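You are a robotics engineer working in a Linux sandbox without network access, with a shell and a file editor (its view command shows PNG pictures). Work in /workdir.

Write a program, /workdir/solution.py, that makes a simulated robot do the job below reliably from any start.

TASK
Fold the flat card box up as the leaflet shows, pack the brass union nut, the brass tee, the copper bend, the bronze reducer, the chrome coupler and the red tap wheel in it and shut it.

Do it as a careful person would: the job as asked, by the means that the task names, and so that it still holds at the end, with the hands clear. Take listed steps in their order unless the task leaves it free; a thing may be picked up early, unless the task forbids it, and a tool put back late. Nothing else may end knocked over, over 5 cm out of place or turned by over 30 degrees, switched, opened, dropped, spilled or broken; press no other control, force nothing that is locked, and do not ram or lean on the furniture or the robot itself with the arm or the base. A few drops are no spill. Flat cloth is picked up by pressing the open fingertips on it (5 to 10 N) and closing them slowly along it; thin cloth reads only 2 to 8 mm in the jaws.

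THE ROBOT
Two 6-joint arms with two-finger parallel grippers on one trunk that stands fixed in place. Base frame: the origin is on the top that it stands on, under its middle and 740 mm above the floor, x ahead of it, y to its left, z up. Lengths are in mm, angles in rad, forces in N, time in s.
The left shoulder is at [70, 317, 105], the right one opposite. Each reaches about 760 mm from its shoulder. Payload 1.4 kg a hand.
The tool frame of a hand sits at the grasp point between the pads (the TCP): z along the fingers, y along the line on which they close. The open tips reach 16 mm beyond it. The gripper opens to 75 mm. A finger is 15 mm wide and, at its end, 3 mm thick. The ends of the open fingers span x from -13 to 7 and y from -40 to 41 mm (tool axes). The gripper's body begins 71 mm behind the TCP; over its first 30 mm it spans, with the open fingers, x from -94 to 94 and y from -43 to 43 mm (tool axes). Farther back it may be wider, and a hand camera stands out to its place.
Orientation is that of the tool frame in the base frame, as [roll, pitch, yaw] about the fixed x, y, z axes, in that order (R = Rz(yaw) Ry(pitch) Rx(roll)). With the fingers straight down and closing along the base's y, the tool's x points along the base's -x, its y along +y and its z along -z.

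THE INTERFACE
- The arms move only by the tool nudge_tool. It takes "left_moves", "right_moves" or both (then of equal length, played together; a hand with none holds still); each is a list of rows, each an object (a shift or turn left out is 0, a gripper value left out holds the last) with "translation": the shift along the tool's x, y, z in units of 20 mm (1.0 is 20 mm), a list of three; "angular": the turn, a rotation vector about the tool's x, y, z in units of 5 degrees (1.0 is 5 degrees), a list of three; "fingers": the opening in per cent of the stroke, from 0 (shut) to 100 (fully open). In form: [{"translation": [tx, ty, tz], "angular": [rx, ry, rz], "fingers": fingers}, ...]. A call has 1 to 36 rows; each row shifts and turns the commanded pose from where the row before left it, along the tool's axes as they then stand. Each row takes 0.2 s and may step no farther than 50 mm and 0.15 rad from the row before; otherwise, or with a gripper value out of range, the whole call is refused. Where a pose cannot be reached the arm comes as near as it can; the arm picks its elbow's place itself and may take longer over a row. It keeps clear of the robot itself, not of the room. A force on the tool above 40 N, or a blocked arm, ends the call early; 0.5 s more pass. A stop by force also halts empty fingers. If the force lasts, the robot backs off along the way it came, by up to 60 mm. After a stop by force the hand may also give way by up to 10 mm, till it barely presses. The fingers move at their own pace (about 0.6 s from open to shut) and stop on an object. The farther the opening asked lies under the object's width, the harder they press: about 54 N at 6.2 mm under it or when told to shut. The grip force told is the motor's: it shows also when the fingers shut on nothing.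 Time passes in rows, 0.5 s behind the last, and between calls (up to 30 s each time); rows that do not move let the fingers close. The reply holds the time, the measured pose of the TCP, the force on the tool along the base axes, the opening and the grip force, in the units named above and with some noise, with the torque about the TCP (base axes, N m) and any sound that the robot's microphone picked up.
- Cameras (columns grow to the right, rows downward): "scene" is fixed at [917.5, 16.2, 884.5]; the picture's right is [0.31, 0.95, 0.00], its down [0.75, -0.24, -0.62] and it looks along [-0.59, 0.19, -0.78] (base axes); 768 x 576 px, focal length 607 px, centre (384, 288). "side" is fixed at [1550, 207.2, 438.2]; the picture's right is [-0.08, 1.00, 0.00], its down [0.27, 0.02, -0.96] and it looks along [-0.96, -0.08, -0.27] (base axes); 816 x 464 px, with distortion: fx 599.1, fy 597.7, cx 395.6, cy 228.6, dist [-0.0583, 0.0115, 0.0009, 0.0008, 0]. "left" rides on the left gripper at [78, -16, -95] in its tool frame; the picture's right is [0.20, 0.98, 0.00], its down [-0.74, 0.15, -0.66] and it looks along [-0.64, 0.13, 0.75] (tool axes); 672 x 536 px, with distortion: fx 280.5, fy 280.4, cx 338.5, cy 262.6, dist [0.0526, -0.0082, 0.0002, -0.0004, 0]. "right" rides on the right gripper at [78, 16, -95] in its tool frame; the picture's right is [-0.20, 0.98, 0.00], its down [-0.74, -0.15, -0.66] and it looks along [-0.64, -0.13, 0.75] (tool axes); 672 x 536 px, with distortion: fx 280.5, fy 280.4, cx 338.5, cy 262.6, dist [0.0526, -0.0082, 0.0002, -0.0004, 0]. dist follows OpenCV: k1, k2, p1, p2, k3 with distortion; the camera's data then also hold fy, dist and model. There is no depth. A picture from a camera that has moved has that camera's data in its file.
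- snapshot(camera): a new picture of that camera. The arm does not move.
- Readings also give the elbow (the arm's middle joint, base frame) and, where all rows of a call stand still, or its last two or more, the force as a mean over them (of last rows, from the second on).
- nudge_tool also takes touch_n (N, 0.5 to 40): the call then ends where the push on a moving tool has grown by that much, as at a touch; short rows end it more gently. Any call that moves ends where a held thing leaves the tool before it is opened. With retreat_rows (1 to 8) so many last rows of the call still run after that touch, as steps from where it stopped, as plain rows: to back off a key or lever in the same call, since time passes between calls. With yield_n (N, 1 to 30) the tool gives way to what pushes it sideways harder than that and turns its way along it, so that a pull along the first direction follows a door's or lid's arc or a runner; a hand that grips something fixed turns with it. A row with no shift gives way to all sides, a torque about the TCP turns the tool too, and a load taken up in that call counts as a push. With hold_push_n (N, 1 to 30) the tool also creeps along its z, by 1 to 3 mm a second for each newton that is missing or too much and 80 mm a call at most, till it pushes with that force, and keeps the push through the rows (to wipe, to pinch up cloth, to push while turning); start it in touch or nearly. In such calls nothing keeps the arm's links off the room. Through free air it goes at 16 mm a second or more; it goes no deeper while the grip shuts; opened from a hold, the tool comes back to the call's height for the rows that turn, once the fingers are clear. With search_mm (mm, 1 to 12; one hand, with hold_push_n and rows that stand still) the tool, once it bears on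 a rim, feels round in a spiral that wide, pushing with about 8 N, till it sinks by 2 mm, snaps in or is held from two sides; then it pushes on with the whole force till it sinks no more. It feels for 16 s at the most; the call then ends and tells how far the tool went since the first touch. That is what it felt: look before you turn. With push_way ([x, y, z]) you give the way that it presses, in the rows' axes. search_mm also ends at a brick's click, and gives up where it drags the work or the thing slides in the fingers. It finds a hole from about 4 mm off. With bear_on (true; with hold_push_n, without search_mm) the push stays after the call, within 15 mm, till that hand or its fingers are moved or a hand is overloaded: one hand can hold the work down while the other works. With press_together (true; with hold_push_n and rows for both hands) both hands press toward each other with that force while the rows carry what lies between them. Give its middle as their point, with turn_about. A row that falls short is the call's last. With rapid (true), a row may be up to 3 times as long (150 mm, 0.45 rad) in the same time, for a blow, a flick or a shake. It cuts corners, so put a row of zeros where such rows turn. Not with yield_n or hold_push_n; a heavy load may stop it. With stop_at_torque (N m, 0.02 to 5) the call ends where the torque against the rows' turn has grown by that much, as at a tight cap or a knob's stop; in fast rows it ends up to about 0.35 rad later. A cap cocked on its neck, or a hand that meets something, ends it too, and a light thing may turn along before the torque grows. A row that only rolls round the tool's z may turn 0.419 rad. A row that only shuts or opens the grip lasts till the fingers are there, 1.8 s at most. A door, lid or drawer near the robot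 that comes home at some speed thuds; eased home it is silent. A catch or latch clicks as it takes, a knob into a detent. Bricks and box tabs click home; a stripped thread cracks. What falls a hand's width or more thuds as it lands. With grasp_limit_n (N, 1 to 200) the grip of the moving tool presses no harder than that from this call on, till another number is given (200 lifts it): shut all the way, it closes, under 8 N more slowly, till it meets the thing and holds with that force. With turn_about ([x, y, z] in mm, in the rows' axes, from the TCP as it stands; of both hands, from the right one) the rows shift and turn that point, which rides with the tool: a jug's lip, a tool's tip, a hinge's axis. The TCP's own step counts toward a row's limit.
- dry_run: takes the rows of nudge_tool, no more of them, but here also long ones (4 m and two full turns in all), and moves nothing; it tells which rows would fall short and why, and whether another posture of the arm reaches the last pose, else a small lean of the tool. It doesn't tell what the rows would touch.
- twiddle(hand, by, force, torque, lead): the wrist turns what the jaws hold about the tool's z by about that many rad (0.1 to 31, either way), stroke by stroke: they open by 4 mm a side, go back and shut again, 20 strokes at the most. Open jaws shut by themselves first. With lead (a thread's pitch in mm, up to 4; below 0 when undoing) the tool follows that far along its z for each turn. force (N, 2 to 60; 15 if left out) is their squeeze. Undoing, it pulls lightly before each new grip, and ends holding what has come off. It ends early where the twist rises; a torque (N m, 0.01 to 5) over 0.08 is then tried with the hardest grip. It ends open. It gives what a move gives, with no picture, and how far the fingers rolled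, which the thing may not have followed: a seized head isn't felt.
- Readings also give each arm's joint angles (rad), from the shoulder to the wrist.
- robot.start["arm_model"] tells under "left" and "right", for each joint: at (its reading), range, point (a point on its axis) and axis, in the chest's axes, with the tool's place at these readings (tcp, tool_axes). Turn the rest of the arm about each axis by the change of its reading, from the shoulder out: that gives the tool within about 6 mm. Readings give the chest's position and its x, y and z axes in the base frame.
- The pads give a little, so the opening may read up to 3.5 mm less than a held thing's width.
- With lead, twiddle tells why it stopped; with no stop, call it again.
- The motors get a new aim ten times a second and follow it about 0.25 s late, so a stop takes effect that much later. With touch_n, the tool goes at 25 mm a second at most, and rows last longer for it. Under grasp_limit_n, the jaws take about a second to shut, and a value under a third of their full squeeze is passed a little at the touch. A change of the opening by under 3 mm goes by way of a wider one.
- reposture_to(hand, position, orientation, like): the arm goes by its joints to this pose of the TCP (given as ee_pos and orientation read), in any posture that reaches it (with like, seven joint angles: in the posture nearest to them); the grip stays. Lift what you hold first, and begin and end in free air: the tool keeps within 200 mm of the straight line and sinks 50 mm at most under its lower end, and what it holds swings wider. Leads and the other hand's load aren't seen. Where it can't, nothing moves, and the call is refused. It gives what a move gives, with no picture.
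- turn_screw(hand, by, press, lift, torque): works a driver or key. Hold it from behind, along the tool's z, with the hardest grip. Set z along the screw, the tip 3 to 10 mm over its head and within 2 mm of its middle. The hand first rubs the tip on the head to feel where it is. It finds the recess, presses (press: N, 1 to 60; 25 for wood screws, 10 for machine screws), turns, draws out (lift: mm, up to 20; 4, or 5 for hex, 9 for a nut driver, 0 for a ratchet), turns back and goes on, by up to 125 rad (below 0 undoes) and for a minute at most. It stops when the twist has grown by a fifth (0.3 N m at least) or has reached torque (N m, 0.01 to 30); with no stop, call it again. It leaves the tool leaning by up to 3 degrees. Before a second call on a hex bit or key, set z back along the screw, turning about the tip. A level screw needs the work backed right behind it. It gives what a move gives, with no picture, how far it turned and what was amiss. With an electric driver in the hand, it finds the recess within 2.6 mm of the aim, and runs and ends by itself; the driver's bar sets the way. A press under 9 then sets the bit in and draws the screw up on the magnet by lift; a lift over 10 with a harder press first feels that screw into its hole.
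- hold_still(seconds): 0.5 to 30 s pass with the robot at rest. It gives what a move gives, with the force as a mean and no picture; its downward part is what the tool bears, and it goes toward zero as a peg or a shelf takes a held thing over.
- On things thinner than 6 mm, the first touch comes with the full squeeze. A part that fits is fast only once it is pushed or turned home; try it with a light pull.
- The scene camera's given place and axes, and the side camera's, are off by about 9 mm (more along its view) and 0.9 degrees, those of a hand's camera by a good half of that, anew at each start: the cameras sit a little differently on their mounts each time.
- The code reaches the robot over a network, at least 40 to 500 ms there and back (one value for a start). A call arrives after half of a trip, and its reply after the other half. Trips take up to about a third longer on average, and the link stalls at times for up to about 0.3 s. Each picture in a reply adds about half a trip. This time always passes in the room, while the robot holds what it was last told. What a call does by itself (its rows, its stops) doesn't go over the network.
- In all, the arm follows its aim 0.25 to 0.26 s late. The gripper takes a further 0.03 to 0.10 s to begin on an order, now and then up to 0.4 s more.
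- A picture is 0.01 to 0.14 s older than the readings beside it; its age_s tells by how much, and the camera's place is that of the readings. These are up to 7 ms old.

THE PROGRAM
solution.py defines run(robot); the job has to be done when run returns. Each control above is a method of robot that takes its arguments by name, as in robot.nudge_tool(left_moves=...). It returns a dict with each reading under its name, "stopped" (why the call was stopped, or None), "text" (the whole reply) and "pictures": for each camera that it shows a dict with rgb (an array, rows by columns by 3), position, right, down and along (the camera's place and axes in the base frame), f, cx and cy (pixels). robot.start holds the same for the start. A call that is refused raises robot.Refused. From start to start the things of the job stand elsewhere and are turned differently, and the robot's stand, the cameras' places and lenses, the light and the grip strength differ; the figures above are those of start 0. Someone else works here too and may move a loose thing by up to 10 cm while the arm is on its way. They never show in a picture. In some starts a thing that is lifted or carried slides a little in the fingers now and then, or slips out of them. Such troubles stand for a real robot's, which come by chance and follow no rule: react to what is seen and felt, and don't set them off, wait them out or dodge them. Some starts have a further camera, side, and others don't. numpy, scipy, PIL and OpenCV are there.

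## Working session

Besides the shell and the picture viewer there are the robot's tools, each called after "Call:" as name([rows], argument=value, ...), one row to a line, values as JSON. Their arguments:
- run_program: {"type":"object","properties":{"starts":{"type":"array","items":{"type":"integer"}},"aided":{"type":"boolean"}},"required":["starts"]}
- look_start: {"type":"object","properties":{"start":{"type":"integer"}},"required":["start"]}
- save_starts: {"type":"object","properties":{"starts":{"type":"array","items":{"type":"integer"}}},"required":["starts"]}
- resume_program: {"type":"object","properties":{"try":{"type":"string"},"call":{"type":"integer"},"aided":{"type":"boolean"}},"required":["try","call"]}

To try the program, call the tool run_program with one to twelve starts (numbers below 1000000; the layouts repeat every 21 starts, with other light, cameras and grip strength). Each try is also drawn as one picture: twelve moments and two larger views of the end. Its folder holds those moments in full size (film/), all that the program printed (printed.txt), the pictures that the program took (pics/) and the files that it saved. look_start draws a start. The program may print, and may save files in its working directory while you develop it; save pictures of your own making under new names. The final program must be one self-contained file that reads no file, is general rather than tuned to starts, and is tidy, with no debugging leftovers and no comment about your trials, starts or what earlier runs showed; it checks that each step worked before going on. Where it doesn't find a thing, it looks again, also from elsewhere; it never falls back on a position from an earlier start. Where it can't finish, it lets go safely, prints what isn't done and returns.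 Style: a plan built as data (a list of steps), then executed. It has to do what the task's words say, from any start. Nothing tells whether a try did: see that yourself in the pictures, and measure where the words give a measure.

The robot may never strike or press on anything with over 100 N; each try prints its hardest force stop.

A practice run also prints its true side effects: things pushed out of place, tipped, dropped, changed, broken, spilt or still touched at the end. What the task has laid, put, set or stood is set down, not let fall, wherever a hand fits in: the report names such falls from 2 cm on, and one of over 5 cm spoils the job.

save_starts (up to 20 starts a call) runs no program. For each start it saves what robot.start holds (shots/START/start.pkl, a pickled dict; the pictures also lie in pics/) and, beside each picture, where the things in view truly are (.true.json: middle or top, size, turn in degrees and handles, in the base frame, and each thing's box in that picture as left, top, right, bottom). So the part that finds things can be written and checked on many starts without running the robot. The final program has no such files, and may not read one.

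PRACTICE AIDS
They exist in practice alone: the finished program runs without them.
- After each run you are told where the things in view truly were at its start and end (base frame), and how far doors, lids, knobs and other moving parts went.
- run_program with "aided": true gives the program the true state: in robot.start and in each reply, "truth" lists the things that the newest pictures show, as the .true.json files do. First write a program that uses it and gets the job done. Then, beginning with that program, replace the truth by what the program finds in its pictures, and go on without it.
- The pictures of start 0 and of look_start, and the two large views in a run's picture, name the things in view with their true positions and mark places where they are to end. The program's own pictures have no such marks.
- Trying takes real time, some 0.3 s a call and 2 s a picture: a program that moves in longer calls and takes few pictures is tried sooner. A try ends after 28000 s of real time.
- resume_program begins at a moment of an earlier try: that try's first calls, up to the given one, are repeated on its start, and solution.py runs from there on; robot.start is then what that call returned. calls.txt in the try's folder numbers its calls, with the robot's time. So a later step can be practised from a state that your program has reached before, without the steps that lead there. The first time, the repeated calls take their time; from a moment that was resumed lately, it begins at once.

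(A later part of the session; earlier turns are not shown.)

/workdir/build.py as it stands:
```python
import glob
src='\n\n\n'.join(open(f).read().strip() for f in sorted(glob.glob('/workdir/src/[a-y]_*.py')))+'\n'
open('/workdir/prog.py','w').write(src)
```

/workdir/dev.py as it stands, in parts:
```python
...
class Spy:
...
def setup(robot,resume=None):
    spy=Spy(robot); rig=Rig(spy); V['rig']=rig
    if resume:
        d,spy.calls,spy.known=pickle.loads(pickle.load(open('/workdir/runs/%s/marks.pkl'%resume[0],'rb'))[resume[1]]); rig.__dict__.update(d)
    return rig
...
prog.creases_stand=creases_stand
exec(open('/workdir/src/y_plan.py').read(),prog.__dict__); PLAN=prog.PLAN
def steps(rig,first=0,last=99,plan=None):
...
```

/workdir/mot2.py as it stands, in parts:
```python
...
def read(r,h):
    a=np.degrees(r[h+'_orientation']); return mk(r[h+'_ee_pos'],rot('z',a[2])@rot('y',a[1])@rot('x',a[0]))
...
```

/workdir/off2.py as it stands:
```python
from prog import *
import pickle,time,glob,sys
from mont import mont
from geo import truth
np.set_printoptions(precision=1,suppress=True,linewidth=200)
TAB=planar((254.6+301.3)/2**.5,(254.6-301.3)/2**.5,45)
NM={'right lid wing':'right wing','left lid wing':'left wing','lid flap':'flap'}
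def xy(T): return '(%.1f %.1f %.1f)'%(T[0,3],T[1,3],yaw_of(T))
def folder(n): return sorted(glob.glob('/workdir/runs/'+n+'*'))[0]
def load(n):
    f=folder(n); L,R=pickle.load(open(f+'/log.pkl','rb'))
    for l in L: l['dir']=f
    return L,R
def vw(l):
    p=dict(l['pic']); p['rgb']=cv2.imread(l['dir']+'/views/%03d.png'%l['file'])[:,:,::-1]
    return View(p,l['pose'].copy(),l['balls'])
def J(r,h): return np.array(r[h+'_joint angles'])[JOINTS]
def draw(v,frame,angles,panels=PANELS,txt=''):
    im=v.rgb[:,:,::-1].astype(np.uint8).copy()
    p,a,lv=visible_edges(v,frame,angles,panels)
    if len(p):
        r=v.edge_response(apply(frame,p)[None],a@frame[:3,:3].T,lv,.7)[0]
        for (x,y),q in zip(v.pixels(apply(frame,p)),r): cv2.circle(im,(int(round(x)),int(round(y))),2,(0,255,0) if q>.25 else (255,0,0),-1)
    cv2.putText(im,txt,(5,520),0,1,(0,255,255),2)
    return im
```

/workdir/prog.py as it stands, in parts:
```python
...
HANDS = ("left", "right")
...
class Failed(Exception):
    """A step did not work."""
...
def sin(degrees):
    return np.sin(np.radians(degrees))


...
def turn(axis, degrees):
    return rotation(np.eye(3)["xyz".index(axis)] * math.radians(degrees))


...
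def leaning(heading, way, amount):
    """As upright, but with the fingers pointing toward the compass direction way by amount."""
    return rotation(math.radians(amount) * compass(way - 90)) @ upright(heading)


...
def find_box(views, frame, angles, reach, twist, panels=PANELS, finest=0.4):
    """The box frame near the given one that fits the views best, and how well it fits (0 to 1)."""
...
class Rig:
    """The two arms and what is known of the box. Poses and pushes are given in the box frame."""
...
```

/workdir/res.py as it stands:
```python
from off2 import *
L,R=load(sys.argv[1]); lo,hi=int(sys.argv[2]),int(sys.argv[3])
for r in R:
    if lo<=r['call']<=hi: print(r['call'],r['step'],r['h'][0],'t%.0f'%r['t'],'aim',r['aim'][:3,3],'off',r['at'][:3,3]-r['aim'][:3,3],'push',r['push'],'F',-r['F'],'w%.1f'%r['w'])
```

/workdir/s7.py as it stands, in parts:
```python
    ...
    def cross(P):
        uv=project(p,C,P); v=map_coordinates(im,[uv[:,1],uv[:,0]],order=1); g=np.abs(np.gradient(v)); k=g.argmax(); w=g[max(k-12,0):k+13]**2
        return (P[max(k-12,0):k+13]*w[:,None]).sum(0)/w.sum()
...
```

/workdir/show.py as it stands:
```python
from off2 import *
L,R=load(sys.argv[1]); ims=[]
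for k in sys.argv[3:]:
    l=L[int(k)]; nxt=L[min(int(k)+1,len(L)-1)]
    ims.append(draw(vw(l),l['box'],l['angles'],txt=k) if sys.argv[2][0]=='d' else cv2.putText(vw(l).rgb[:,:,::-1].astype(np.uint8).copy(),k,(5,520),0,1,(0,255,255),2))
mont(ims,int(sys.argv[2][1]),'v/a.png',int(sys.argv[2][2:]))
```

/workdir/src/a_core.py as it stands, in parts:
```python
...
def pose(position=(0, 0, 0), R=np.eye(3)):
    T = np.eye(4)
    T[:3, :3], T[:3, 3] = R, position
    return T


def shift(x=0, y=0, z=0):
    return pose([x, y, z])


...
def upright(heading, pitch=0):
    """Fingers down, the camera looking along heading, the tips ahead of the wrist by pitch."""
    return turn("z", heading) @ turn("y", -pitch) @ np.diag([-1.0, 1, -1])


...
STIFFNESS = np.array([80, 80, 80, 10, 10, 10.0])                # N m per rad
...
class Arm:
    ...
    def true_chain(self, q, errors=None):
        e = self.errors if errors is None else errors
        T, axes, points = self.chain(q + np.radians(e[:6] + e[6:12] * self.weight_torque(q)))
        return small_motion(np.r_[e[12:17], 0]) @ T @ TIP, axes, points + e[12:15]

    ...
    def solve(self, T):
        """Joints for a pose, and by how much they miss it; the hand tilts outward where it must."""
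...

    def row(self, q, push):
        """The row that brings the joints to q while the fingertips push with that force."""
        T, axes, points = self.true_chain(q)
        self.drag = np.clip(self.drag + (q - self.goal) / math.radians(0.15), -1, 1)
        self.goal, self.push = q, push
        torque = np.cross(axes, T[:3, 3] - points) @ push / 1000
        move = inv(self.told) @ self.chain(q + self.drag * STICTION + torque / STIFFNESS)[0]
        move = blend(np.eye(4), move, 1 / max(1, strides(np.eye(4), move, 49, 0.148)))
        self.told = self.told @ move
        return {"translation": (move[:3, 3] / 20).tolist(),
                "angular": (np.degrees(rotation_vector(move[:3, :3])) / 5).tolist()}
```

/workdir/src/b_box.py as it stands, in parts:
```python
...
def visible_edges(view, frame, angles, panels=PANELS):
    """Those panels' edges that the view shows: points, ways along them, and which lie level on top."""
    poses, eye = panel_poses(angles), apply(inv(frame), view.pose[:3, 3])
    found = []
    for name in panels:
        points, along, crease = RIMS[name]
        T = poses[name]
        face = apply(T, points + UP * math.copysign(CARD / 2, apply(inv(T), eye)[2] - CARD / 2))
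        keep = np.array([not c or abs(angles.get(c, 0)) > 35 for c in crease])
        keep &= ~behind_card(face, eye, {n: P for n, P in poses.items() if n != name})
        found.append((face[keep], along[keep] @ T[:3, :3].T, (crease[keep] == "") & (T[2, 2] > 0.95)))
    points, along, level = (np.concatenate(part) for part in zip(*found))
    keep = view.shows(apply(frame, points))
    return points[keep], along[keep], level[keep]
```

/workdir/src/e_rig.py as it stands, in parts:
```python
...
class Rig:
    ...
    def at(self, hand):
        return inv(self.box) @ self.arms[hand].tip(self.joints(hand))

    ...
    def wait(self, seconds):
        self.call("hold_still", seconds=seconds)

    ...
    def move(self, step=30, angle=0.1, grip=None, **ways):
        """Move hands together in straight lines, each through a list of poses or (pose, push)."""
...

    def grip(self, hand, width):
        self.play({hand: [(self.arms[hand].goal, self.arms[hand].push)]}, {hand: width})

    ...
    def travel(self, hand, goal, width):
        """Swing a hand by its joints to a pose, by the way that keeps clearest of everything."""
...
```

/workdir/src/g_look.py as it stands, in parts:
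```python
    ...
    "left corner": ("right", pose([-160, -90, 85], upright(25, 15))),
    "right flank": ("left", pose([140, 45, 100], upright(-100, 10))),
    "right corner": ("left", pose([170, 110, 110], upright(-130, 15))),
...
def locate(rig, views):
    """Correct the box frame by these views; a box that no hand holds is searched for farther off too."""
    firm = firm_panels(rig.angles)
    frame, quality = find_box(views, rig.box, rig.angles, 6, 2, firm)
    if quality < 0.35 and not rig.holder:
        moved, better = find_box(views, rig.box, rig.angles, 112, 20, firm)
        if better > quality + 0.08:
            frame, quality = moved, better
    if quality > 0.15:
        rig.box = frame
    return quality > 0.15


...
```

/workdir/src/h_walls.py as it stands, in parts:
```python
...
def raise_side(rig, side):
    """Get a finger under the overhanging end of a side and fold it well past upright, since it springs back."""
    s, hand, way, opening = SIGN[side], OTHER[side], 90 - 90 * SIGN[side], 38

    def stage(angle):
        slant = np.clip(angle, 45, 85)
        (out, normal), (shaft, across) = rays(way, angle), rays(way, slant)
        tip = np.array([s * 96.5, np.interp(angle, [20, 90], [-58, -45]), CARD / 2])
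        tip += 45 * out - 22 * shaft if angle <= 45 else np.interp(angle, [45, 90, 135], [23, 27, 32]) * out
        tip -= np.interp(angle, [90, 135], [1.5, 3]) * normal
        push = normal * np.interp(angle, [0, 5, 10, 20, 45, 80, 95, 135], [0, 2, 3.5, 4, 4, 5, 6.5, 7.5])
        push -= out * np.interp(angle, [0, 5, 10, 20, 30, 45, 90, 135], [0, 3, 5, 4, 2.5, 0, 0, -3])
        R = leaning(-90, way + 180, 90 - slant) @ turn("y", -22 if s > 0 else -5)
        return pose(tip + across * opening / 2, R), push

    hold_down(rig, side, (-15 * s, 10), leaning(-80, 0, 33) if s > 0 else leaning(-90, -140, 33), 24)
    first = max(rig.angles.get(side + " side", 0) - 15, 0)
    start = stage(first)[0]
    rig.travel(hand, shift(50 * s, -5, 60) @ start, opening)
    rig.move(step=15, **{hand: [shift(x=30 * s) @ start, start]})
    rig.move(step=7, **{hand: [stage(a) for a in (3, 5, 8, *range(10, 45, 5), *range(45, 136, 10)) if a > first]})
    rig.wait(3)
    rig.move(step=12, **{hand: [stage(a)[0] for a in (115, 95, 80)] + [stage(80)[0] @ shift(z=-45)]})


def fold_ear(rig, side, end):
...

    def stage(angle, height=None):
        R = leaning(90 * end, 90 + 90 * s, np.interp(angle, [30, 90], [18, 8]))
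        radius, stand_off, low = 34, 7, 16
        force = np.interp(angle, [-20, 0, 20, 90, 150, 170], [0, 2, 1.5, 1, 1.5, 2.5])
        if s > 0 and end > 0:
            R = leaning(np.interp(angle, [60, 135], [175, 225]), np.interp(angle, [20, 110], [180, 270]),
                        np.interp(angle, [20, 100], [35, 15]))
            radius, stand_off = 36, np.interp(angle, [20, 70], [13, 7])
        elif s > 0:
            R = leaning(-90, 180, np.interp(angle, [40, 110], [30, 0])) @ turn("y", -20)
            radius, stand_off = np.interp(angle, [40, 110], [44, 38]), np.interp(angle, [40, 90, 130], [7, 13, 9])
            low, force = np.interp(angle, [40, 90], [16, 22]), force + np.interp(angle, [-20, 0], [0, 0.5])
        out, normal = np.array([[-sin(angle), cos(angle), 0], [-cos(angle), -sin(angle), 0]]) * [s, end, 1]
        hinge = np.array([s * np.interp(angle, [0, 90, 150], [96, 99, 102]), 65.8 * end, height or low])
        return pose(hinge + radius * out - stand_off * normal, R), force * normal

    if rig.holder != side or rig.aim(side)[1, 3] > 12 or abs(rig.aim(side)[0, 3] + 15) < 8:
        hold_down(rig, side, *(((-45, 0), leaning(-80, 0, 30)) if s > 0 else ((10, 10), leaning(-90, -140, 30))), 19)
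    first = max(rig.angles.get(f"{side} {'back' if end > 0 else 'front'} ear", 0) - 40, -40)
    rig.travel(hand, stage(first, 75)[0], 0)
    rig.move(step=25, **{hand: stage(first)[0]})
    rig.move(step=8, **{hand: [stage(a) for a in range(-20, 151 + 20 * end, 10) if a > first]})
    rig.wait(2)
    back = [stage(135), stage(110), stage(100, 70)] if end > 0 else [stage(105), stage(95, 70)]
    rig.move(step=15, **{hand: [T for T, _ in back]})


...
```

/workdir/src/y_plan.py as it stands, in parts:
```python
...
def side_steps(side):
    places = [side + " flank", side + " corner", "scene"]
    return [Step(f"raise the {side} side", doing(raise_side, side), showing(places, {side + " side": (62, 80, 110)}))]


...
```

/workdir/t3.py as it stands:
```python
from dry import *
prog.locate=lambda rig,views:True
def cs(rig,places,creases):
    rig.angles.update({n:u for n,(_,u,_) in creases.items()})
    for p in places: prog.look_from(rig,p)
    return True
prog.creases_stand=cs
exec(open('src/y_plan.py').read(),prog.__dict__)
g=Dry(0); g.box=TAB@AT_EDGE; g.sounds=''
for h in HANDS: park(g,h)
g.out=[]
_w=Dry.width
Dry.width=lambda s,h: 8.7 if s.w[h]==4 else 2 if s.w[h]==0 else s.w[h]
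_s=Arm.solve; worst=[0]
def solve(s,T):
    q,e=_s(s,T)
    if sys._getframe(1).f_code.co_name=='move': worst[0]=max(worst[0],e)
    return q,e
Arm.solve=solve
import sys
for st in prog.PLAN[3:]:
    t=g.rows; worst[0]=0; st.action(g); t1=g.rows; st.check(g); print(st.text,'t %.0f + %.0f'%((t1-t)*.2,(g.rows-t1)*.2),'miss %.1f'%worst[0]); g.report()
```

View /workdir/v/a.png

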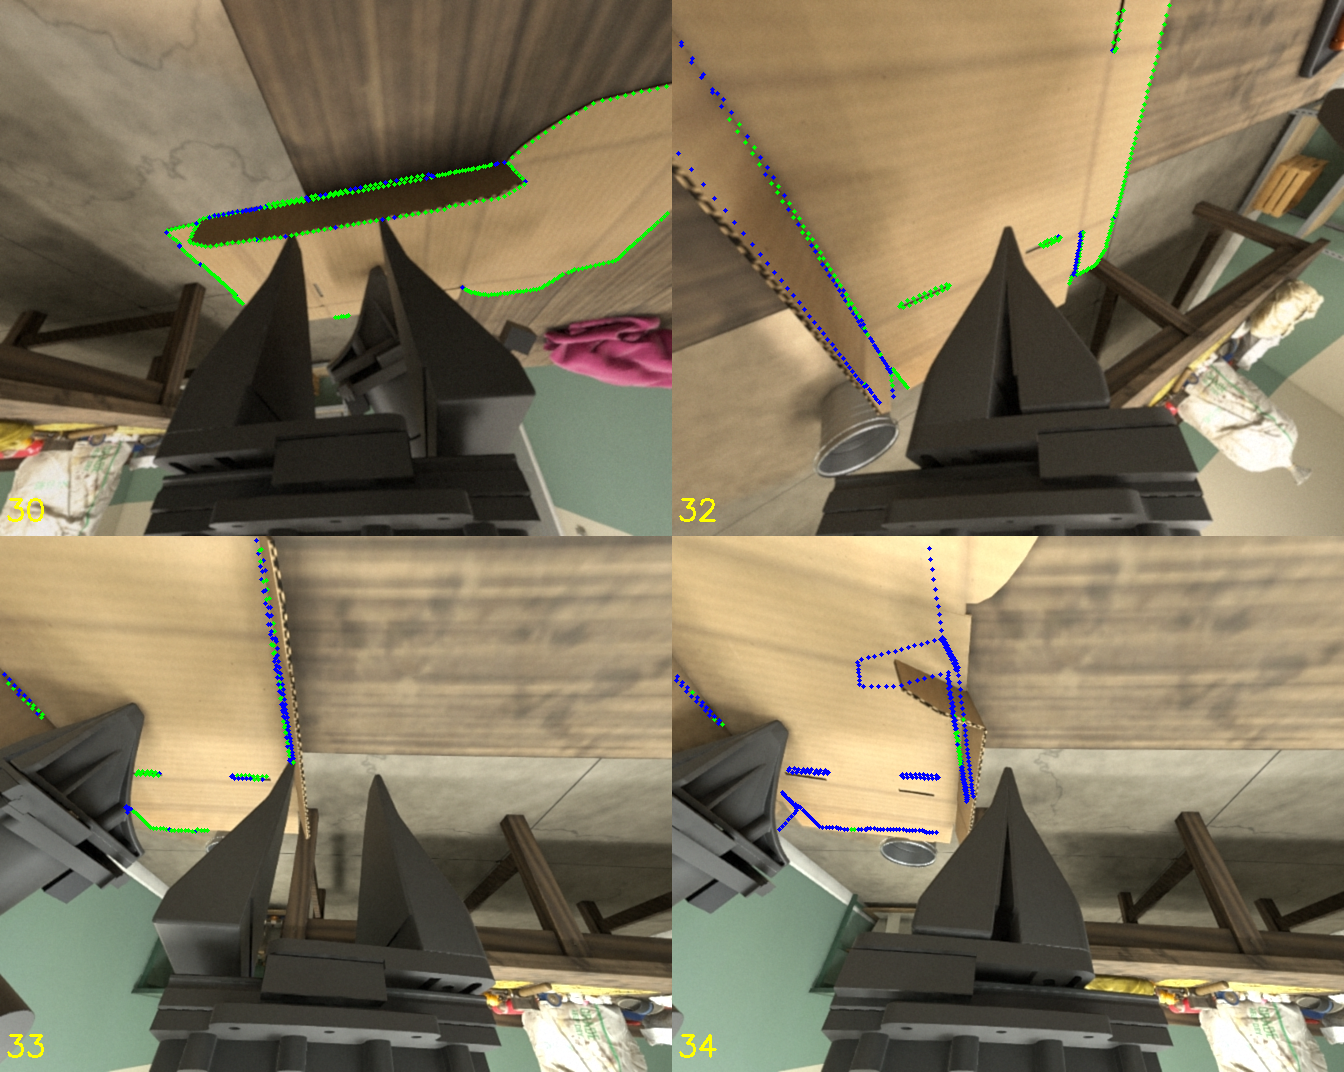

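```bash
cd /workdir; grep -n "Fj\|MARK" runs/019_start0/printed.txt | head -30; grep -n "Fj\|MARK\| l \| r " runs/034_start0/printed.txt | head -50; python3 - <<'E'
import pickle,numpy as np,sys
from prog import *
np.set_printoptions(precision=2,suppress=True,linewidth=200)
d=pickle.loads(pickle.load(open('runs/046_start12/marks.pkl','rb'))[3])[0]
for h in HANDS: print(d['arms'][h].errors)
E
```

```text
1:   l Fj [ -0.8  -0.1 -23.4] told [ -0.4  -1.  -25.2] at [18.5 20.2 -6.4]
2:   r Fj [ 2.2 -0.1 -1.8] told [ 1.7 -0.6 -1.2] at [-112.6  -56.3   -2.8]
3:   r Fj [-0.3  0.6  5.8] told [2.8 0.8 6.5] at [-99.4 -56.2  30.8]
5:   r Fj [5.4 2.  0.8] told [ 8.7 -0.   1.5] at [-67.7 -55.7  29.9]
7:   r Fj [ 6.9  0.9 -4.9] told [ 7.9  1.  -2.8] at [-43.9 -52.1  32.1]
10:MARK ls call 33 t 57.5
13:   r Fj [  2.1   1.3 -26. ] told [  1.2   0.9 -25.9] at [-27.4  13.4  -7. ]
14:   l Fj [-2.1  0.1 -2.3] told [-3.8  4.9 -1.4] at [119.7 -64.9   3.1]
15:   l Fj [-3.6  1.8  2.5] told [-6.3  7.4  2.8] at [105.  -62.3  28.9]
17:   l Fj [-4.7  2.6  2.2] told [-4.9  3.8  0.5] at [ 65.5 -54.4  30.2]
19:   l Fj [-5.9  0.8 -3. ] told [-5.9  2.9 -3.9] at [ 47.6 -48.8  27.6]
22:MARK rs call 48 t 86.5
1:    l 332 -43 1 50.0 0 ls=80 rs=79 rfe=-1(79) lfe=-1(79) lbe=-1
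3:   l Fj [-0.1 -1.  -0.4] told [-0.9 -3.   0.8] at [65.6 81.2 16.6]
4:    l 332 -42 1 50.0 0 rbe=75 ls=80 rs=89 lfe=-1(79) lbe=-1
5:   l Fj [ 1.4 -0.3 -2.1] told [ 1.7 -2.  -0.5] at [95.5 30.1 17.9]
6:    l 332 -42 1 50.0 0 rbe=172 rs=65 ls=80 lfe=-1(79) lbe=-1
7:    l 332 -42 1 50.0 0 ls=80 rbe=98 lfe=-1(79) lbe=-1 rs=65
10:   l Fj [0.1 0.7 0.1] told [-0.2  5.6 -0.9] at [ 58.1 -83.   16.4]
11:    l 332 -42 1 50.0 0 rfe=83(89) ls=80 rs=91 lfe=-1(79) lbe=-1
12:   l Fj [0.4 0.3 1. ] told [ 0.9  3.4 -0.1] at [ 72.3 -40.9  18.7]
13:    l 332 -41 1 50.0 0 rfe=142(81) ls=80 rs=81 lfe=-1(79) rbe=98 lbe=-1
14:    l 332 -41 1 50.0 0 ls=80 rfe=80(74) lfe=-1(79) lbe=-1 rs=74
15:    l 332 -41 1 50.0 0 ls=80 rs=79 rbe=98 lfe=-1(79) lbe=-1 rfe=80(79)
16:MARK re call 70 t 132.5
19:   r Fj [ 0.4 -0.9 -2.2] told [ 2.6 -0.4  1.6] at [-68.3  82.3  16.3]
20:    r 332 -41 1 50.0 0 lbe=72 rbe=98 rs=79 ls=85 rfe=80(79)
21:   r Fj [-1.  -0.8 -2.3] told [-2.5 -2.3 -1.1] at [-95.1  33.5  15.2]
22:    r 332 -41 1 50.0 0 lbe=172 ls=62 rbe=98 rs=79 rfe=80(79) lfe=-1(63)
23:    r 332 -41 1 50.0 0 lbe=99 rbe=98 rs=79 ls=65 rfe=80(79)
24:   r Fj [ 0.4  1.1 -1.9] told [1.3 1.6 0.3] at [-67.2 -82.3  17.4]
25:    r 332 -41 1 50.0 0 lfe=67(86) rbe=98 rs=79 ls=86
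26:   r Fj [-0.3  0.6 -0.4] told [-0.6  0.8  0.2] at [-75.  -45.9  14.8]
27:    r 332 -41 1 50.0 0 lfe=142(74) ls=74 rbe=98 rs=79 lbe=99 rfe=80(79)
28:    r 332 -41 1 50.0 0 lfe=80(73) rbe=98 rs=79 ls=73 lbe=99 rfe=80(79)
29:    r 332 -41 1 50.0 0 ls=79 rbe=98 rs=79 lbe=99 rfe=80(79) lfe=80(79)
30:MARK le call 95 t 182.7
31:   l Fj [  1.1  -4.  -27.5] told [  0.5  -1.3 -29. ] at [ 8.7 40.9 -7.7]
32:   r Fj [0.8 0.6 0.2] told [-1.8  4.3  0.1] at [  -9.5 -148.1  -18.9]
33:    r 332 -42 1 50.0 0 rbe=98 lbe=98 rs=79 ls=79
34:   r Fj [0.2 2.7 1.5] told [-0.8  4.   2.5] at [  -9.3 -125.4   43.2]
35:    r 332 -42 1 50.0 0 iw=6 wt=8 fw=35 rbe=98 lbe=98 lfe=80(79) rs=79
36:   r Fj [-0.7  1.9  0.1] told [0.3 2.9 0.1] at [-11.7 -65.8  72.1]
37:    r 332 -42 1 50.0 0 iw=5 wt=7 fw=91 rbe=98 lfe=93(77) lbe=98 rfe=93(77)
38:    r 332 -42 1 50.0 0 iw=1 rbe=98 lbe=98 wt=1 rs=77 fw=48 ls=77
39:MARK fu call 107 t 208.0
43:   r Fj [-0.1 -0.1 -0.3] told [-1.   1.8  0.4] at [ -29.4 -142.8   84. ]
44:    r 332 -42 2 50.0 0 iw=1 wt=1 rbe=98 lbe=98 fw=48 lfe=80(77)
46:   r Fj [0.2 0.2 0.1] told [0.9 1.4 0.4] at [-30.8 -95.7  32.2]
47:    r 332 -42 2 50.0 0 wt=1 iw=1 fw=47 lfe=80(77) rbe=98 lbe=98
49:   r Fj [ 0.  -4.7 -5.5] told [-1.3 -0.5 -6.2] at [ -31.8 -103.3   28.1]
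50:    r 333 -42 1 50.0 0 wt=28 iw=11 fw=41 lfe=80(77) rbe=98 lbe=98
54:   r Fj [ 0.2 -1.3 -2.5] told [ 0.1 -0.9 -5.6] at [ -31.2 -109.7   18.9]
55:    r 333 -42 1 50.0 0 iw=10 wt=95 fw=20 lfe=80(77) rbe=98 lbe=98
57:   r Fj [-0.4 -0.2 -1.4] told [ 0.7 -0.6  0.1] at [ -30.2 -101.6   34. ]
58:    r 333 -42 2 50.0 0 iw=2 wt=57 fw=42 lfe=80(77) rbe=98 lbe=98
59:    r 333 -42 2 50.0 0 iw=1 wt=52 lfe=80(77) rbe=98 lbe=98 fw=42
60:MARK fk call 126 t 241.6
64:   r Fj [ 0.  -0.9 -6.2] told [ 0.4  0.  -5.5] at [-12.  -61.3  40. ]
65:    r 333 -42 2 50.0 0 wt=94 iw=8 fw=82 lfe=102(90) rbe=98 lbe=98
67:   r Fj [  0.2  -3.2 -14.5] told [ -2.7   1.  -15.1] at [-12.4 -61.2  38.6]
68:    r 333 -42 1 50.0 0 wt=94 iw=13 fw=83 lfe=102(88) rbe=98 lbe=98
[ 1.54 -0.16  0.13 -1.61  1.81 -2.31  0.    0.04  0.17  0.19  0.42  0.42 -3.02 -2.11  0.63  0.31 -0.91  2.37 -2.   -0.82  0.07 -0.05  0.01]
[-1.48 -0.06  0.16  2.22 -0.86 -0.68  0.    0.06  0.2   0.39  0.55  0.41  3.02  2.1  -1.57 -0.26 -0.89  0.12 -0.62  6.77  0.09 -0.08 -0.2 ]
```

```bash
cd /workdir; export OMP_NUM_THREADS=1; python3 - <<'E'
def sub(f,*pairs):
    s=open('/workdir/src/'+f).read()
    for a,b in zip(pairs[::2],pairs[1::2]):
        assert s.count(a)==1,(f,a,s.count(a)); s=s.replace(a,b)
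    open('/workdir/src/'+f,'w').write(s)
import inspect
open('/workdir/ed.py','w').write('''def sub(f,*pairs):
    s=open('/workdir/src/'+f).read()
    for a,b in zip(pairs[::2],pairs[1::2]):
        assert s.count(a)==1,(f,a,s.count(a)); s=s.replace(a,b)
    open('/workdir/src/'+f,'w').write(s)
def between(f,a,b,new):
    s=open('/workdir/src/'+f).read(); i=s.index(a); j=s.index(b,i) if b else len(s)
    open('/workdir/src/'+f,'w').write(s[:i]+new+s[j:])
''')
sub('a_core.py','''    def row(self, q, push):''','''    def force_for(self, q, distance):
        """The push that would shift the free fingertips by that vector."""
        T, axes, points = self.true_chain(q)
        levers = np.cross(axes, T[:3, 3] - points)
        return np.linalg.solve(levers.T @ (levers / STIFFNESS[:, None]) / 1000, distance)

    def row(self, q, push):''')
sub('e_rig.py','''    def grip(self, hand, width):''','''    def follow(self, hand, stages, step, most):
        """Move through (pose, push) stages, and make up with so many newtons at most for what the hand lags."""
        arm, R, extra = self.arms[hand], self.box[:3, :3], np.zeros(3)
        for T, push in stages:
            self.move(step=step, **{hand: (T, push + extra)})
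            extra = extra + 0.7 * arm.force_for(arm.goal, R @ (T - self.at(hand))[:3, 3]) @ R
            extra *= most / max(norm(extra), most)

    def grip(self, hand, width):''')
sub('h_walls.py','''    rig.travel(hand, shift(50 * s, -5, 60) @ start, opening)
    rig.move(step=15, **{hand: [shift(x=30 * s) @ start, start]})
    rig.move(step=7, **{hand: [stage(a) for a in (3, 5, 8, *range(10, 45, 5), *range(45, 136, 10)) if a > first]})
    rig.wait(3)
''','''    entry = start @ shift(z=-45) if first else shift(x=30 * s) @ start
    rig.travel(hand, shift(20 * s, -5, 55) @ entry, opening)
    rig.move(step=15, **{hand: [entry, start]})
    rig.move(step=7, **{hand: [start] + [stage(a) for a in (3, 5, 8, *range(10, 46, 5)) if a > first]})
    rig.follow(hand, [stage(a) for a in (45, 65, 85, 105, 120, 132, 141, 141) if a > first], 10, 4)
    rig.wait(1.5)
''','''    rig.move(step=8, **{hand: [stage(a) for a in range(-20, 151 + 20 * end, 10) if a > first]})
    rig.wait(2)
''','''    last = 160 + 20 * end
    rig.follow(hand, [stage(a) for a in (*range(-20, last + 1, 20), last) if a > first], 10, 3)
    rig.wait(1)
''')
sub('b_box.py','''        keep = np.array([not c or abs(angles.get(c, 0)) > 35 for c in crease])''','''        keep = np.array([not c or c in panels and abs(angles.get(c, 0)) > 35 for c in crease])''')
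sub('g_look.py','''pose([140, 45, 100], upright(-100, 10))''','''pose([150, 0, 95], upright(-175, 15))''')
sub('y_plan.py','(62, 80, 110)','(68, 79, 110)')
E
python3 build.py; python3 t3.py | head -24; cat > solution.py <<'E'
import sys; sys.path.insert(0,'/workdir')
from dev import *
def run(robot):
    rig=setup(robot,('046_start12',3))
    steps(rig,3)
E
```

```text
raise the left side t 28 + 5 miss 0.2
    10 move r 1 {'other': 24}
    11 move r 1 {'other': 21}
    12 move r 1 {'other': 21}
    13 move r 10 {'other': 24}
raise the right side t 36 + 5 miss 0.2
    5 move l 6 {'tray': -1}
    6 move l 13 {'tray': -1}
    10 move l 2 {'other': 21}
    11 move l 2 {'other': 13}
    12 move l 1 {'other': 7}
    13 move l 1 {'other': 3}
    14 move l 1 {'other': 3}
    15 move l 10 {'other': 6}
fold in the right back ear t 27 + 4 miss 5.0
    10 move l 3 {'other': 13}
    11 move l 2 {'other': 15}
    12 move l 2 {'other': 24}
    15 move l 10 {'other': 14}
fold in the right front ear t 19 + 6 miss 6.0
set the right side upright t 4 + 5 miss 0.1
fold in the left back ear t 33 + 6 miss 0.2
    18 move r 9 {'other': 10}
    19 travel r 17 {'other': 7}
```

Call:
resume_program(try="046_start12", call=93, aided=true)

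```text
start 12: the program crashed; ended at 162 s after 0 calls; force stops 0; side effects: none; picture: runs/047_start12/film.png
truly, at the start (base frame, mm): flat card box middle [245.0, 79.0, 2.0], turned 12.0 degrees; brass union nut middle [471.0, 332.0, 12.0], turned -20.0 degrees; flat card box inside top [245.0, 81.0, 3.0], turned 12.0 degrees; brass tee middle [529.0, 310.0, 14.0], turned -20.0 degrees; copper bend middle [596.0, 287.0, 13.0], turned -20.0 degrees; bronze reducer middle [495.0, 398.0, 14.0], turned -20.0 degrees; chrome coupler middle [554.0, 377.0, 14.0], turned -20.0 degrees; red tap wheel middle [612.0, 356.0, 13.0], turned -20.0 degrees; pink t-shirt middle [312.0, 496.0, 31.0], its own corners (two of the hem, then the upper outer ends) [[379.0, 426.0, 2.0], [313.0, 468.0, 1.0], [385.0, 569.0, 1.0], [317.0, 393.0, 3.0]], the middle of its top edge [300.0, 590.0, 2.0], 18% lying open; flat card box inner wall middle [276.0, -61.0, 2.0], turned to 0.0 degrees (shut 90.0, open 0.0); flat card box wall top middle [271.0, -36.0, 2.0], turned to -0.0 degrees (shut 90.0, open 0.0); flat card box lid flap middle [190.0, 333.0, 2.0], turned to 0.0 degrees (shut 90.0, open 0.0); flat card box right front ear middle [382.0, 12.0, 2.0], turned to -0.0 degrees (shut 90.0, open 0.0); flat card box front wall middle [265.0, -11.0, 2.0], turned to -0.0 degrees (shut 90.0, open 0.0); flat card box left front ear middle [149.0, -39.0, 2.0], turned to -0.0 degrees (shut 90.0, open 0.0); flat card box right lid wing middle [313.0, 279.0, 2.0], turned to 0.0 degrees (shut 90.0, open 0.0)
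truly, at the end (base frame, mm): flat card box middle [333.0, -54.0, 2.0], turned 44.0 degrees; brass union nut middle [471.0, 332.0, 12.0], turned -20.0 degrees; flat card box inside top [331.0, -53.0, 3.0], turned 44.0 degrees; brass tee middle [529.0, 310.0, 14.0], turned -20.0 degrees; copper bend middle [596.0, 287.0, 13.0], turned -20.0 degrees; bronze reducer middle [495.0, 398.0, 14.0], turned -20.0 degrees; chrome coupler middle [554.0, 377.0, 14.0], turned -20.0 degrees; red tap wheel middle [612.0, 356.0, 13.0], turned -20.0 degrees; pink t-shirt middle [312.0, 496.0, 31.0], its own corners (two of the hem, then the upper outer ends) [[379.0, 426.0, 2.0], [313.0, 468.0, 1.0], [385.0, 569.0, 1.0], [317.0, 393.0, 3.0]], the middle of its top edge [300.0, 590.0, 2.0], 18% lying open; fittings tray middle [543.0, 347.0, 6.0], turned -20.0 degrees; flat card box left front ear middle [311.0, -205.0, 2.0], turned to 0.1 degrees (shut 90.0, open 0.0); flat card box right lid wing middle [287.0, 152.0, 2.0], turned to 0.0 degrees (shut 90.0, open 0.0); flat card box inner wall middle [431.0, -158.0, 1.0], turned to -0.0 degrees (shut 90.0, open 0.0); flat card box wall top middle [414.0, -139.0, 1.0], turned to -0.0 degrees (shut 90.0, open 0.0); flat card box front wall middle [396.0, -121.0, 1.0], turned to -0.3 degrees (shut 90.0, open 0.0); flat card box left side middle [246.0, -136.0, 2.0], turned to -0.0 degrees (shut 90.0, open 0.0)
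truly, parts that move: flat card box inner wall turns from 90 (shut) to 0 (open) degrees: 0 at the start, 0 to 0 on the way, -0 at the end; flat card box wall top turns from 90 (shut) to 0 (open) degrees: -0 at the start, -0 to -0 on the way, -0 at the end; flat card box lid flap turns from 90 (shut) to 0 (open) degrees: 0 at the start, 0 to 0 on the way, 0 at the end; flat card box right front ear turns from 90 (shut) to 0 (open) degrees: -0 at the start, -0 to 0.1 on the way, 0.1 at the end; flat card box front wall turns from 90 (shut) to 0 (open) degrees: -0 at the start, -0.3 to -0 on the way, -0.3 at the end; flat card box left front ear turns from 90 (shut) to 0 (open) degrees: -0 at the start, -0 to 0.1 on the way, 0.1 at the end; flat card box right lid wing turns from 90 (shut) to 0 (open) degrees: 0 at the start, 0 to 0 on the way, 0 at the end; flat card box right side turns from 90 (shut) to 0 (open) degrees: 0 at the start, 0 to 0 on the way, -0 at the end
Traceback (most recent call last):
  File "solution.py", line 4, in run
    rig=setup(robot,('046_start12',3))
  File "/workdir/dev.py", line 62, in setup
    spy=Spy(robot); rig=Rig(spy); V['rig']=rig
                        ~~~^^^^^
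  File "/workdir/prog.py", line 630, in __init__
    self.arms = {hand: Arm(hand, robot.start) for hand in HANDS}
                       ~~~^^^^^^^^^^^^^^^^^^^
  File "/workdir/prog.py", line 167, in __init__
    self.mount = inv(reading(start, name) @ TIP) @ camera_pose(start["pictures"][name])
                                                               ~~~~~~~~~~~~~~~~~^^^^^^
KeyError: 'left'
```

```bash
cd /workdir; python3 - <<'E'
s=open('dev.py').read()
s=s.replace("spy=Spy(robot); rig=Rig(spy); V['rig']=rig","spy=Spy(robot); rig=Rig.__new__(Rig) if resume else Rig(spy); V['rig']=rig; rig.robot,rig.reply=spy,robot.start")
open('dev.py','w').write(s)
E
cat > res_at.py <<'E'
"writes solution.py resuming from RUN at step MARK; prints the call"
import sys,pickle,glob,os
from prog import *
run=os.path.basename(sorted(glob.glob('/workdir/runs/'+sys.argv[1]+'*'))[0]); m=int(sys.argv[2]); last=sys.argv[3] if len(sys.argv)>3 else 99
print(run,'call',pickle.loads(pickle.load(open(f'/workdir/runs/{run}/marks.pkl','rb'))[m])[1])
open('solution.py','w').write(f'''import sys; sys.path.insert(0,'/workdir')
from dev import *
def run(robot):
    rig=setup(robot,({run!r},{m}))
    steps(rig,{m},{last})
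''')
E
python3 res_at.py 046 3
```

```text
046_start12 call 93
```

Call:
resume_program(try="046_start12", call=93, aided=true)

```text
start 12: the program ran to its end; ended at 271 s after 62 calls; force stops 0; side effects: carton is still touched; picture: runs/048_start12/film.png
truly, at the start (base frame, mm): flat card box middle [245.0, 79.0, 2.0], turned 12.0 degrees; brass union nut middle [471.0, 332.0, 12.0], turned -20.0 degrees; flat card box inside top [245.0, 81.0, 3.0], turned 12.0 degrees; brass tee middle [529.0, 310.0, 14.0], turned -20.0 degrees; copper bend middle [596.0, 287.0, 13.0], turned -20.0 degrees; bronze reducer middle [495.0, 398.0, 14.0], turned -20.0 degrees; chrome coupler middle [554.0, 377.0, 14.0], turned -20.0 degrees; red tap wheel middle [612.0, 356.0, 13.0], turned -20.0 degrees; pink t-shirt middle [312.0, 496.0, 31.0], its own corners (two of the hem, then the upper outer ends) [[379.0, 426.0, 2.0], [313.0, 468.0, 1.0], [385.0, 569.0, 1.0], [317.0, 393.0, 3.0]], the middle of its top edge [300.0, 590.0, 2.0], 18% lying open; flat card box inner wall middle [276.0, -61.0, 2.0], turned to 0.0 degrees (shut 90.0, open 0.0); flat card box wall top middle [271.0, -36.0, 2.0], turned to -0.0 degrees (shut 90.0, open 0.0); flat card box lid flap middle [190.0, 333.0, 2.0], turned to 0.0 degrees (shut 90.0, open 0.0); flat card box right front ear middle [382.0, 12.0, 2.0], turned to -0.0 degrees (shut 90.0, open 0.0); flat card box front wall middle [265.0, -11.0, 2.0], turned to -0.0 degrees (shut 90.0, open 0.0); flat card box left front ear middle [149.0, -39.0, 2.0], turned to -0.0 degrees (shut 90.0, open 0.0); flat card box right lid wing middle [313.0, 279.0, 2.0], turned to 0.0 degrees (shut 90.0, open 0.0)
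truly, at the end (base frame, mm): flat card box middle [353.0, -66.0, 1.0], turned 31.0 degrees; brass union nut middle [471.0, 332.0, 12.0], turned -20.0 degrees; flat card box inside top [352.0, -65.0, 3.0], turned 31.0 degrees; brass tee middle [529.0, 310.0, 14.0], turned -20.0 degrees; copper bend middle [596.0, 287.0, 13.0], turned -20.0 degrees; bronze reducer middle [495.0, 398.0, 14.0], turned -20.0 degrees; chrome coupler middle [554.0, 377.0, 14.0], turned -20.0 degrees; red tap wheel middle [612.0, 356.0, 13.0], turned -20.0 degrees; flat card box left side middle [267.0, -119.0, 24.0], turned to 78.8 degrees (shut 90.0, open 0.0); flat card box left back ear middle [219.0, -41.0, 23.0], turned to -1.0 degrees (shut 90.0, open 0.0); flat card box left front ear middle [316.0, -199.0, 23.0], turned to -1.0 degrees (shut 90.0, open 0.0); flat card box back wall middle [305.0, 12.0, 2.0], turned to 0.2 degrees (shut 90.0, open 0.0); flat card box front wall middle [401.0, -144.0, 1.0], turned to -0.2 degrees (shut 90.0, open 0.0); flat card box right lid wing middle [351.0, 145.0, 2.0], turned to 1.0 degrees (shut 90.0, open 0.0); flat card box right back ear middle [390.0, 63.0, 24.0], turned to 4.7 degrees (shut 90.0, open 0.0); flat card box wall top middle [414.0, -166.0, 1.0], turned to -0.0 degrees (shut 90.0, open 0.0)
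truly, parts that move: flat card box inner wall turns from 90 (shut) to 0 (open) degrees: 0 at the start, 0 to 0 on the way, -0 at the end; flat card box wall top turns from 90 (shut) to 0 (open) degrees: -0 at the start, -0 to -0 on the way, -0 at the end; flat card box lid flap turns from 90 (shut) to 0 (open) degrees: 0 at the start, 0 to 0 on the way, 0 at the end; flat card box right front ear turns from 90 (shut) to 0 (open) degrees: -0 at the start, -2.5 to 1.2 on the way, -1.2 at the end; flat card box front wall turns from 90 (shut) to 0 (open) degrees: -0 at the start, -0.4 to -0 on the way, -0.2 at the end; flat card box left front ear turns from 90 (shut) to 0 (open) degrees: -0 at the start, -7.8 to 1.5 on the way, -1 at the end; flat card box right lid wing turns from 90 (shut) to 0 (open) degrees: 0 at the start, 0 to 1 on the way, 1 at the end; flat card box left side turns from 90 (shut) to 0 (open) degrees: -0 at the start, -0 to 138.2 on the way, 78.8 at the end
STEP 3 raise the left side call 93 t 162 real 0
   view 0 l true (-57.3 27.6 -1.0) 
   view 1 r true (-57.3 27.6 -1.0) 
     find_box (-57.6 30.4 -1.4) q0.57 0.1s
   view 2 r true (-57.3 27.6 -1.0) ls=
     find_box (-57.6 30.4 -1.1) q0.50 0.1s
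     find_angle left side 80 q0.53 0.2s
  CHECK True ls 80/79.0
STEP 4 raise the right side call 112 t 196 real 40
   view 3 l true (-57.3 27.6 -1.0) ls=
   view 4 r true (-57.3 27.6 -1.0) ls=
     find_box (-55.2 28.3 -1.1) q0.41 0.1s
   view 5 l true (-56.6 28.4 -1.0) ls=
     find_box (-54.2 28.8 -1.2) q0.52 0.0s
     find_angle right side 80 q0.47 0.2s
  CHECK True rs 80/77.7
STEP 5 fold in the right back ear call 133 t 237 real 88
   view 6 l true (-51.7 5.0 -14.0) ls=
     find_box (-64.7 22.9 1.6) q-0.05 0.0s
     find_angle right side 56 q0.15 0.2s
     find_angle right back ear 66 q0.11 0.1s
   view 7 l true (-51.7 5.0 -14.0) ls=
     find_box (-60.8 23.5 -0.6) q-0.06 0.1s
     find_angle right side 56 q0.17 0.3s
     find_angle right back ear 62 q0.11 0.1s
   view 8 s true (-51.7 5.0 -14.0) ls=
     find_box (-64.8 20.5 -2.1) q-0.06 0.1s
     find_angle right side 56 q0.19 0.5s
     find_angle right back ear 62 q0.09 0.2s
  CHECK False rs 68/77.7 rbe 98/4.7
FAILED
END 6 call 155 t 269 real 128
```

```bash
cd /workdir; python3 res.py 048 134 152; python3 show.py 048 d2672 5 6; ls runs/048_start12/film | head -20
```

```text
134 5 r t242 aim [-45.    0.1   2.9] off [-15.    5.1  -6.8] push [  0.   0. -19.] F [  4.9   0.8 -25.7] w0.0
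135 5 l t244 aim [129.1  89.8  74.5] off [ 0.7  2.6 -0.4] push [0. 0. 0.] F [-2.4  3.2 -0.9] w0.0
136 5 l t245 aim [129.1  89.2  15.9] off [-1.5  1.4 -1.5] push [0. 0. 0.] F [-0.2 -0.2 -0.7] w0.0
137 5 l t246 aim [120.6  98.9  15.9] off [-1.1  0.8 -1.6] push [0. 0. 0.] F [-1.7  2.3  0.2] w0.0
138 5 l t247 aim [109.  104.4  15.9] off [-5.9 -2.2  2. ] push [-1.8 -0.4  0.5] F [-2.9  1.9 -1.1] w0.0
139 5 l t249 aim [ 96.5 105.2  15.9] off [-0.7 -4.   1.3] push [-0.4 -0.8  0.3] F [-3.   1.7 -0.1] w0.0
140 5 l t250 aim [ 82.2 100.2  16. ] off [10.8 -5.4  1.3] push [ 0.1 -0.9  0.1] F [-5.8  1.2 -1.2] w0.0
141 5 l t251 aim [70.9 90.9 15.9] off [17.2  2.2  3.3] push [-1.  -1.  -0.4] F [-7.4  0.3 -4.3] w0.0
142 5 l t253 aim [64.4 79.  15.9] off [19.4 19.   2.2] push [-2.3 -2.  -1.9] F [ -6.2 -10.1  -6.8] w0.0
143 5 l t254 aim [62.8 66.5 15.9] off [20.8 36.5  3.3] push [-1.4 -2.6 -2.1] F [ -5.9 -11.4  -8. ] w0.0
144 5 l t256 aim [65.8 53.9 15.9] off [17.7 53.   3.3] push [-0.4 -2.9 -2.1] F [ -4.1 -12.4  -8.3] w0.0
145 5 l t257 aim [73.  42.8 15.9] off [27.6 41.   2.6] push [ 0.5 -3.  -2.1] F [-5.5 -8.5 -3.4] w0.0
146 5 l t258 aim [83.1 34.4 15.9] off [28.3 32.   3.7] push [ 0.8 -2.8 -1.8] F [ -3.1 -11.2  -4. ] w0.0
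147 5 l t259 aim [95.  29.8 15.9] off [25.7 31.1  5.1] push [ 1.  -2.  -1.7] F [ -2.  -10.4  -5.1] w0.0
148 5 l t260 aim [95.  29.8 15.9] off [25.7 30.4  5.6] push [ 1.  -2.  -1.8] F [-2.5 -8.5 -4.7] w0.0
150 5 l t265 aim [62.8 66.5 69.9] off [2.4 1.3 0.2] push [0. 0. 0.] F [1.1 0.2 2.5] w0.0
151 5 l t267 aim [149.9   0.1  94.9] off [-0.2  0.3 -0.7] push [0. 0. 0.] F [ 1.3 -4.6  2.2] w0.0
00_157s.png
01_166s.png
02_178s.png
03_188s.png
04_200s.png
05_210s.png
06_222s.png
07_234s.png
08_247s.png
09_262s.png
10_271s.png
11_271s.png
```

View /workdir/v/a.png

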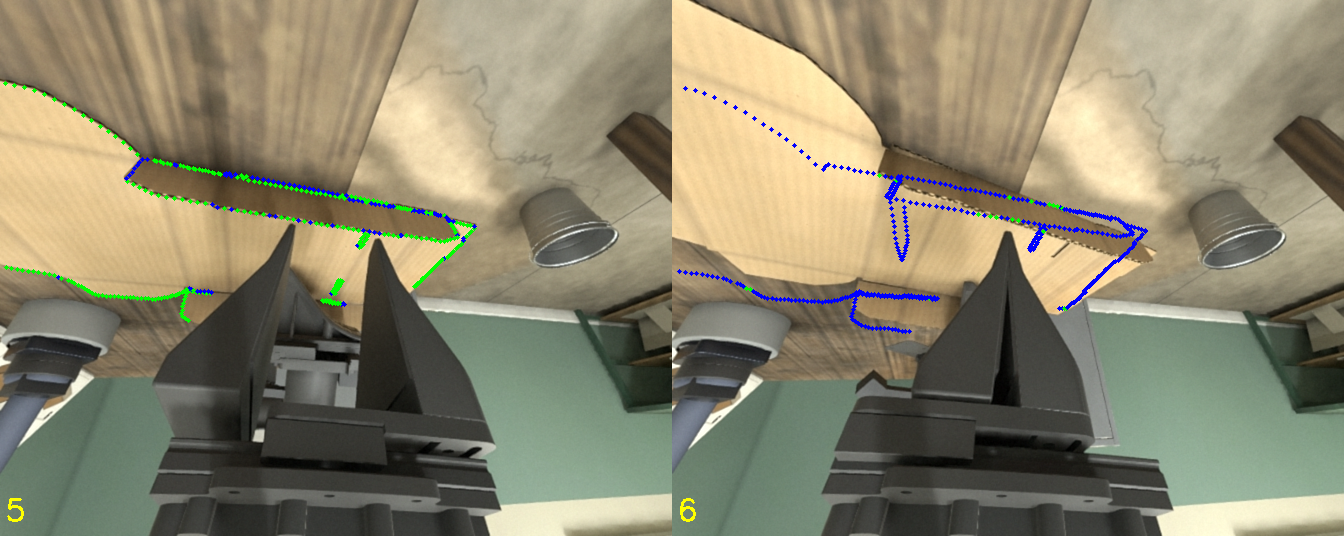

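```bash
cd /workdir; export OMP_NUM_THREADS=1; python3 - <<'E'
from ed import *
between('h_walls.py','''    def stage(angle, height=None):''','''        out, normal = np.array([[-sin(angle)''','''    def stage(angle, height=None):
        R, radius, stand_off, low = leaning(90 * end, 0, np.interp(angle, [30, 90], [27, 8])), 35, 7, 16
        force = np.interp(angle, [-20, 0, 20, 90, 150, 170], [0, 2, 1.5, 1, 1.5, 2.5])
        if s > 0:
            pitch = np.interp(angle, [90, 160], [38, 15]) if end > 0 else 20
            R = leaning(-90, 180, np.interp(angle, [40, 110], [30, 0])) @ turn("y", -pitch)
            radius = 37 if end > 0 else np.interp(angle, [40, 110], [44, 38])
            stand_off = np.interp(angle, [40, 90, 130], [7, 10 if end > 0 else 13, 8.5])
            low = 16 if end > 0 else np.interp(angle, [40, 90], [16, 22])
''')
sub('e_rig.py','''            extra = extra + 0.7 * arm.force_for(arm.goal, R @ (T - self.at(hand))[:3, 3]) @ R
''','''            lag = (T - self.at(hand))[:3, 3]
            if norm(lag) > 22:
                raise Failed(f"the {hand} hand is stuck")
            extra = extra + 0.7 * arm.force_for(arm.goal, R @ lag) @ R
''')
sub('g_look.py','''    if quality < 0.35 and not rig.holder:
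        moved, better = find_box(views, rig.box, rig.angles, 112, 20, firm)''','''    if quality < 0.35:
        moved, better = find_box(views, rig.box, rig.angles, 40 if rig.holder else 112, 20, firm)''',
'''"""Correct the box frame by these views; a box that no hand holds is searched for farther off too."""''','''"""Correct the box frame by these views; where it does not fit well, the box is searched for farther off."""''')
E
python3 build.py; python3 t3.py | sed -n 15,30p; python3 res_at.py 048 5
```

```text
fold in the right back ear t 26 + 6 miss 0.2
    2 move l 3 {'tray': 4}
    3 move l 2 {'tray': 7}
fold in the right front ear t 19 + 6 miss 6.0
set the right side upright t 4 + 5 miss 0.1
fold in the left back ear t 33 + 6 miss 0.2
    18 move r 9 {'other': 8}
    19 travel r 17 {'other': 6}
fold in the left front ear t 20 + 5 miss 0.2
set the left side upright t 6 + 5 miss 0.2
raise the front wall t 24 + 5 miss 0.2
    4 move r 25 {'other': 14}
    5 move r 9 {'other': 23}
fold the wall's top over t 25 + 2 miss 0.1
    5 move r 14 {'other': 21}
lock the inner wall t 44 + 2 miss 3.5
048_start12 call 133
```

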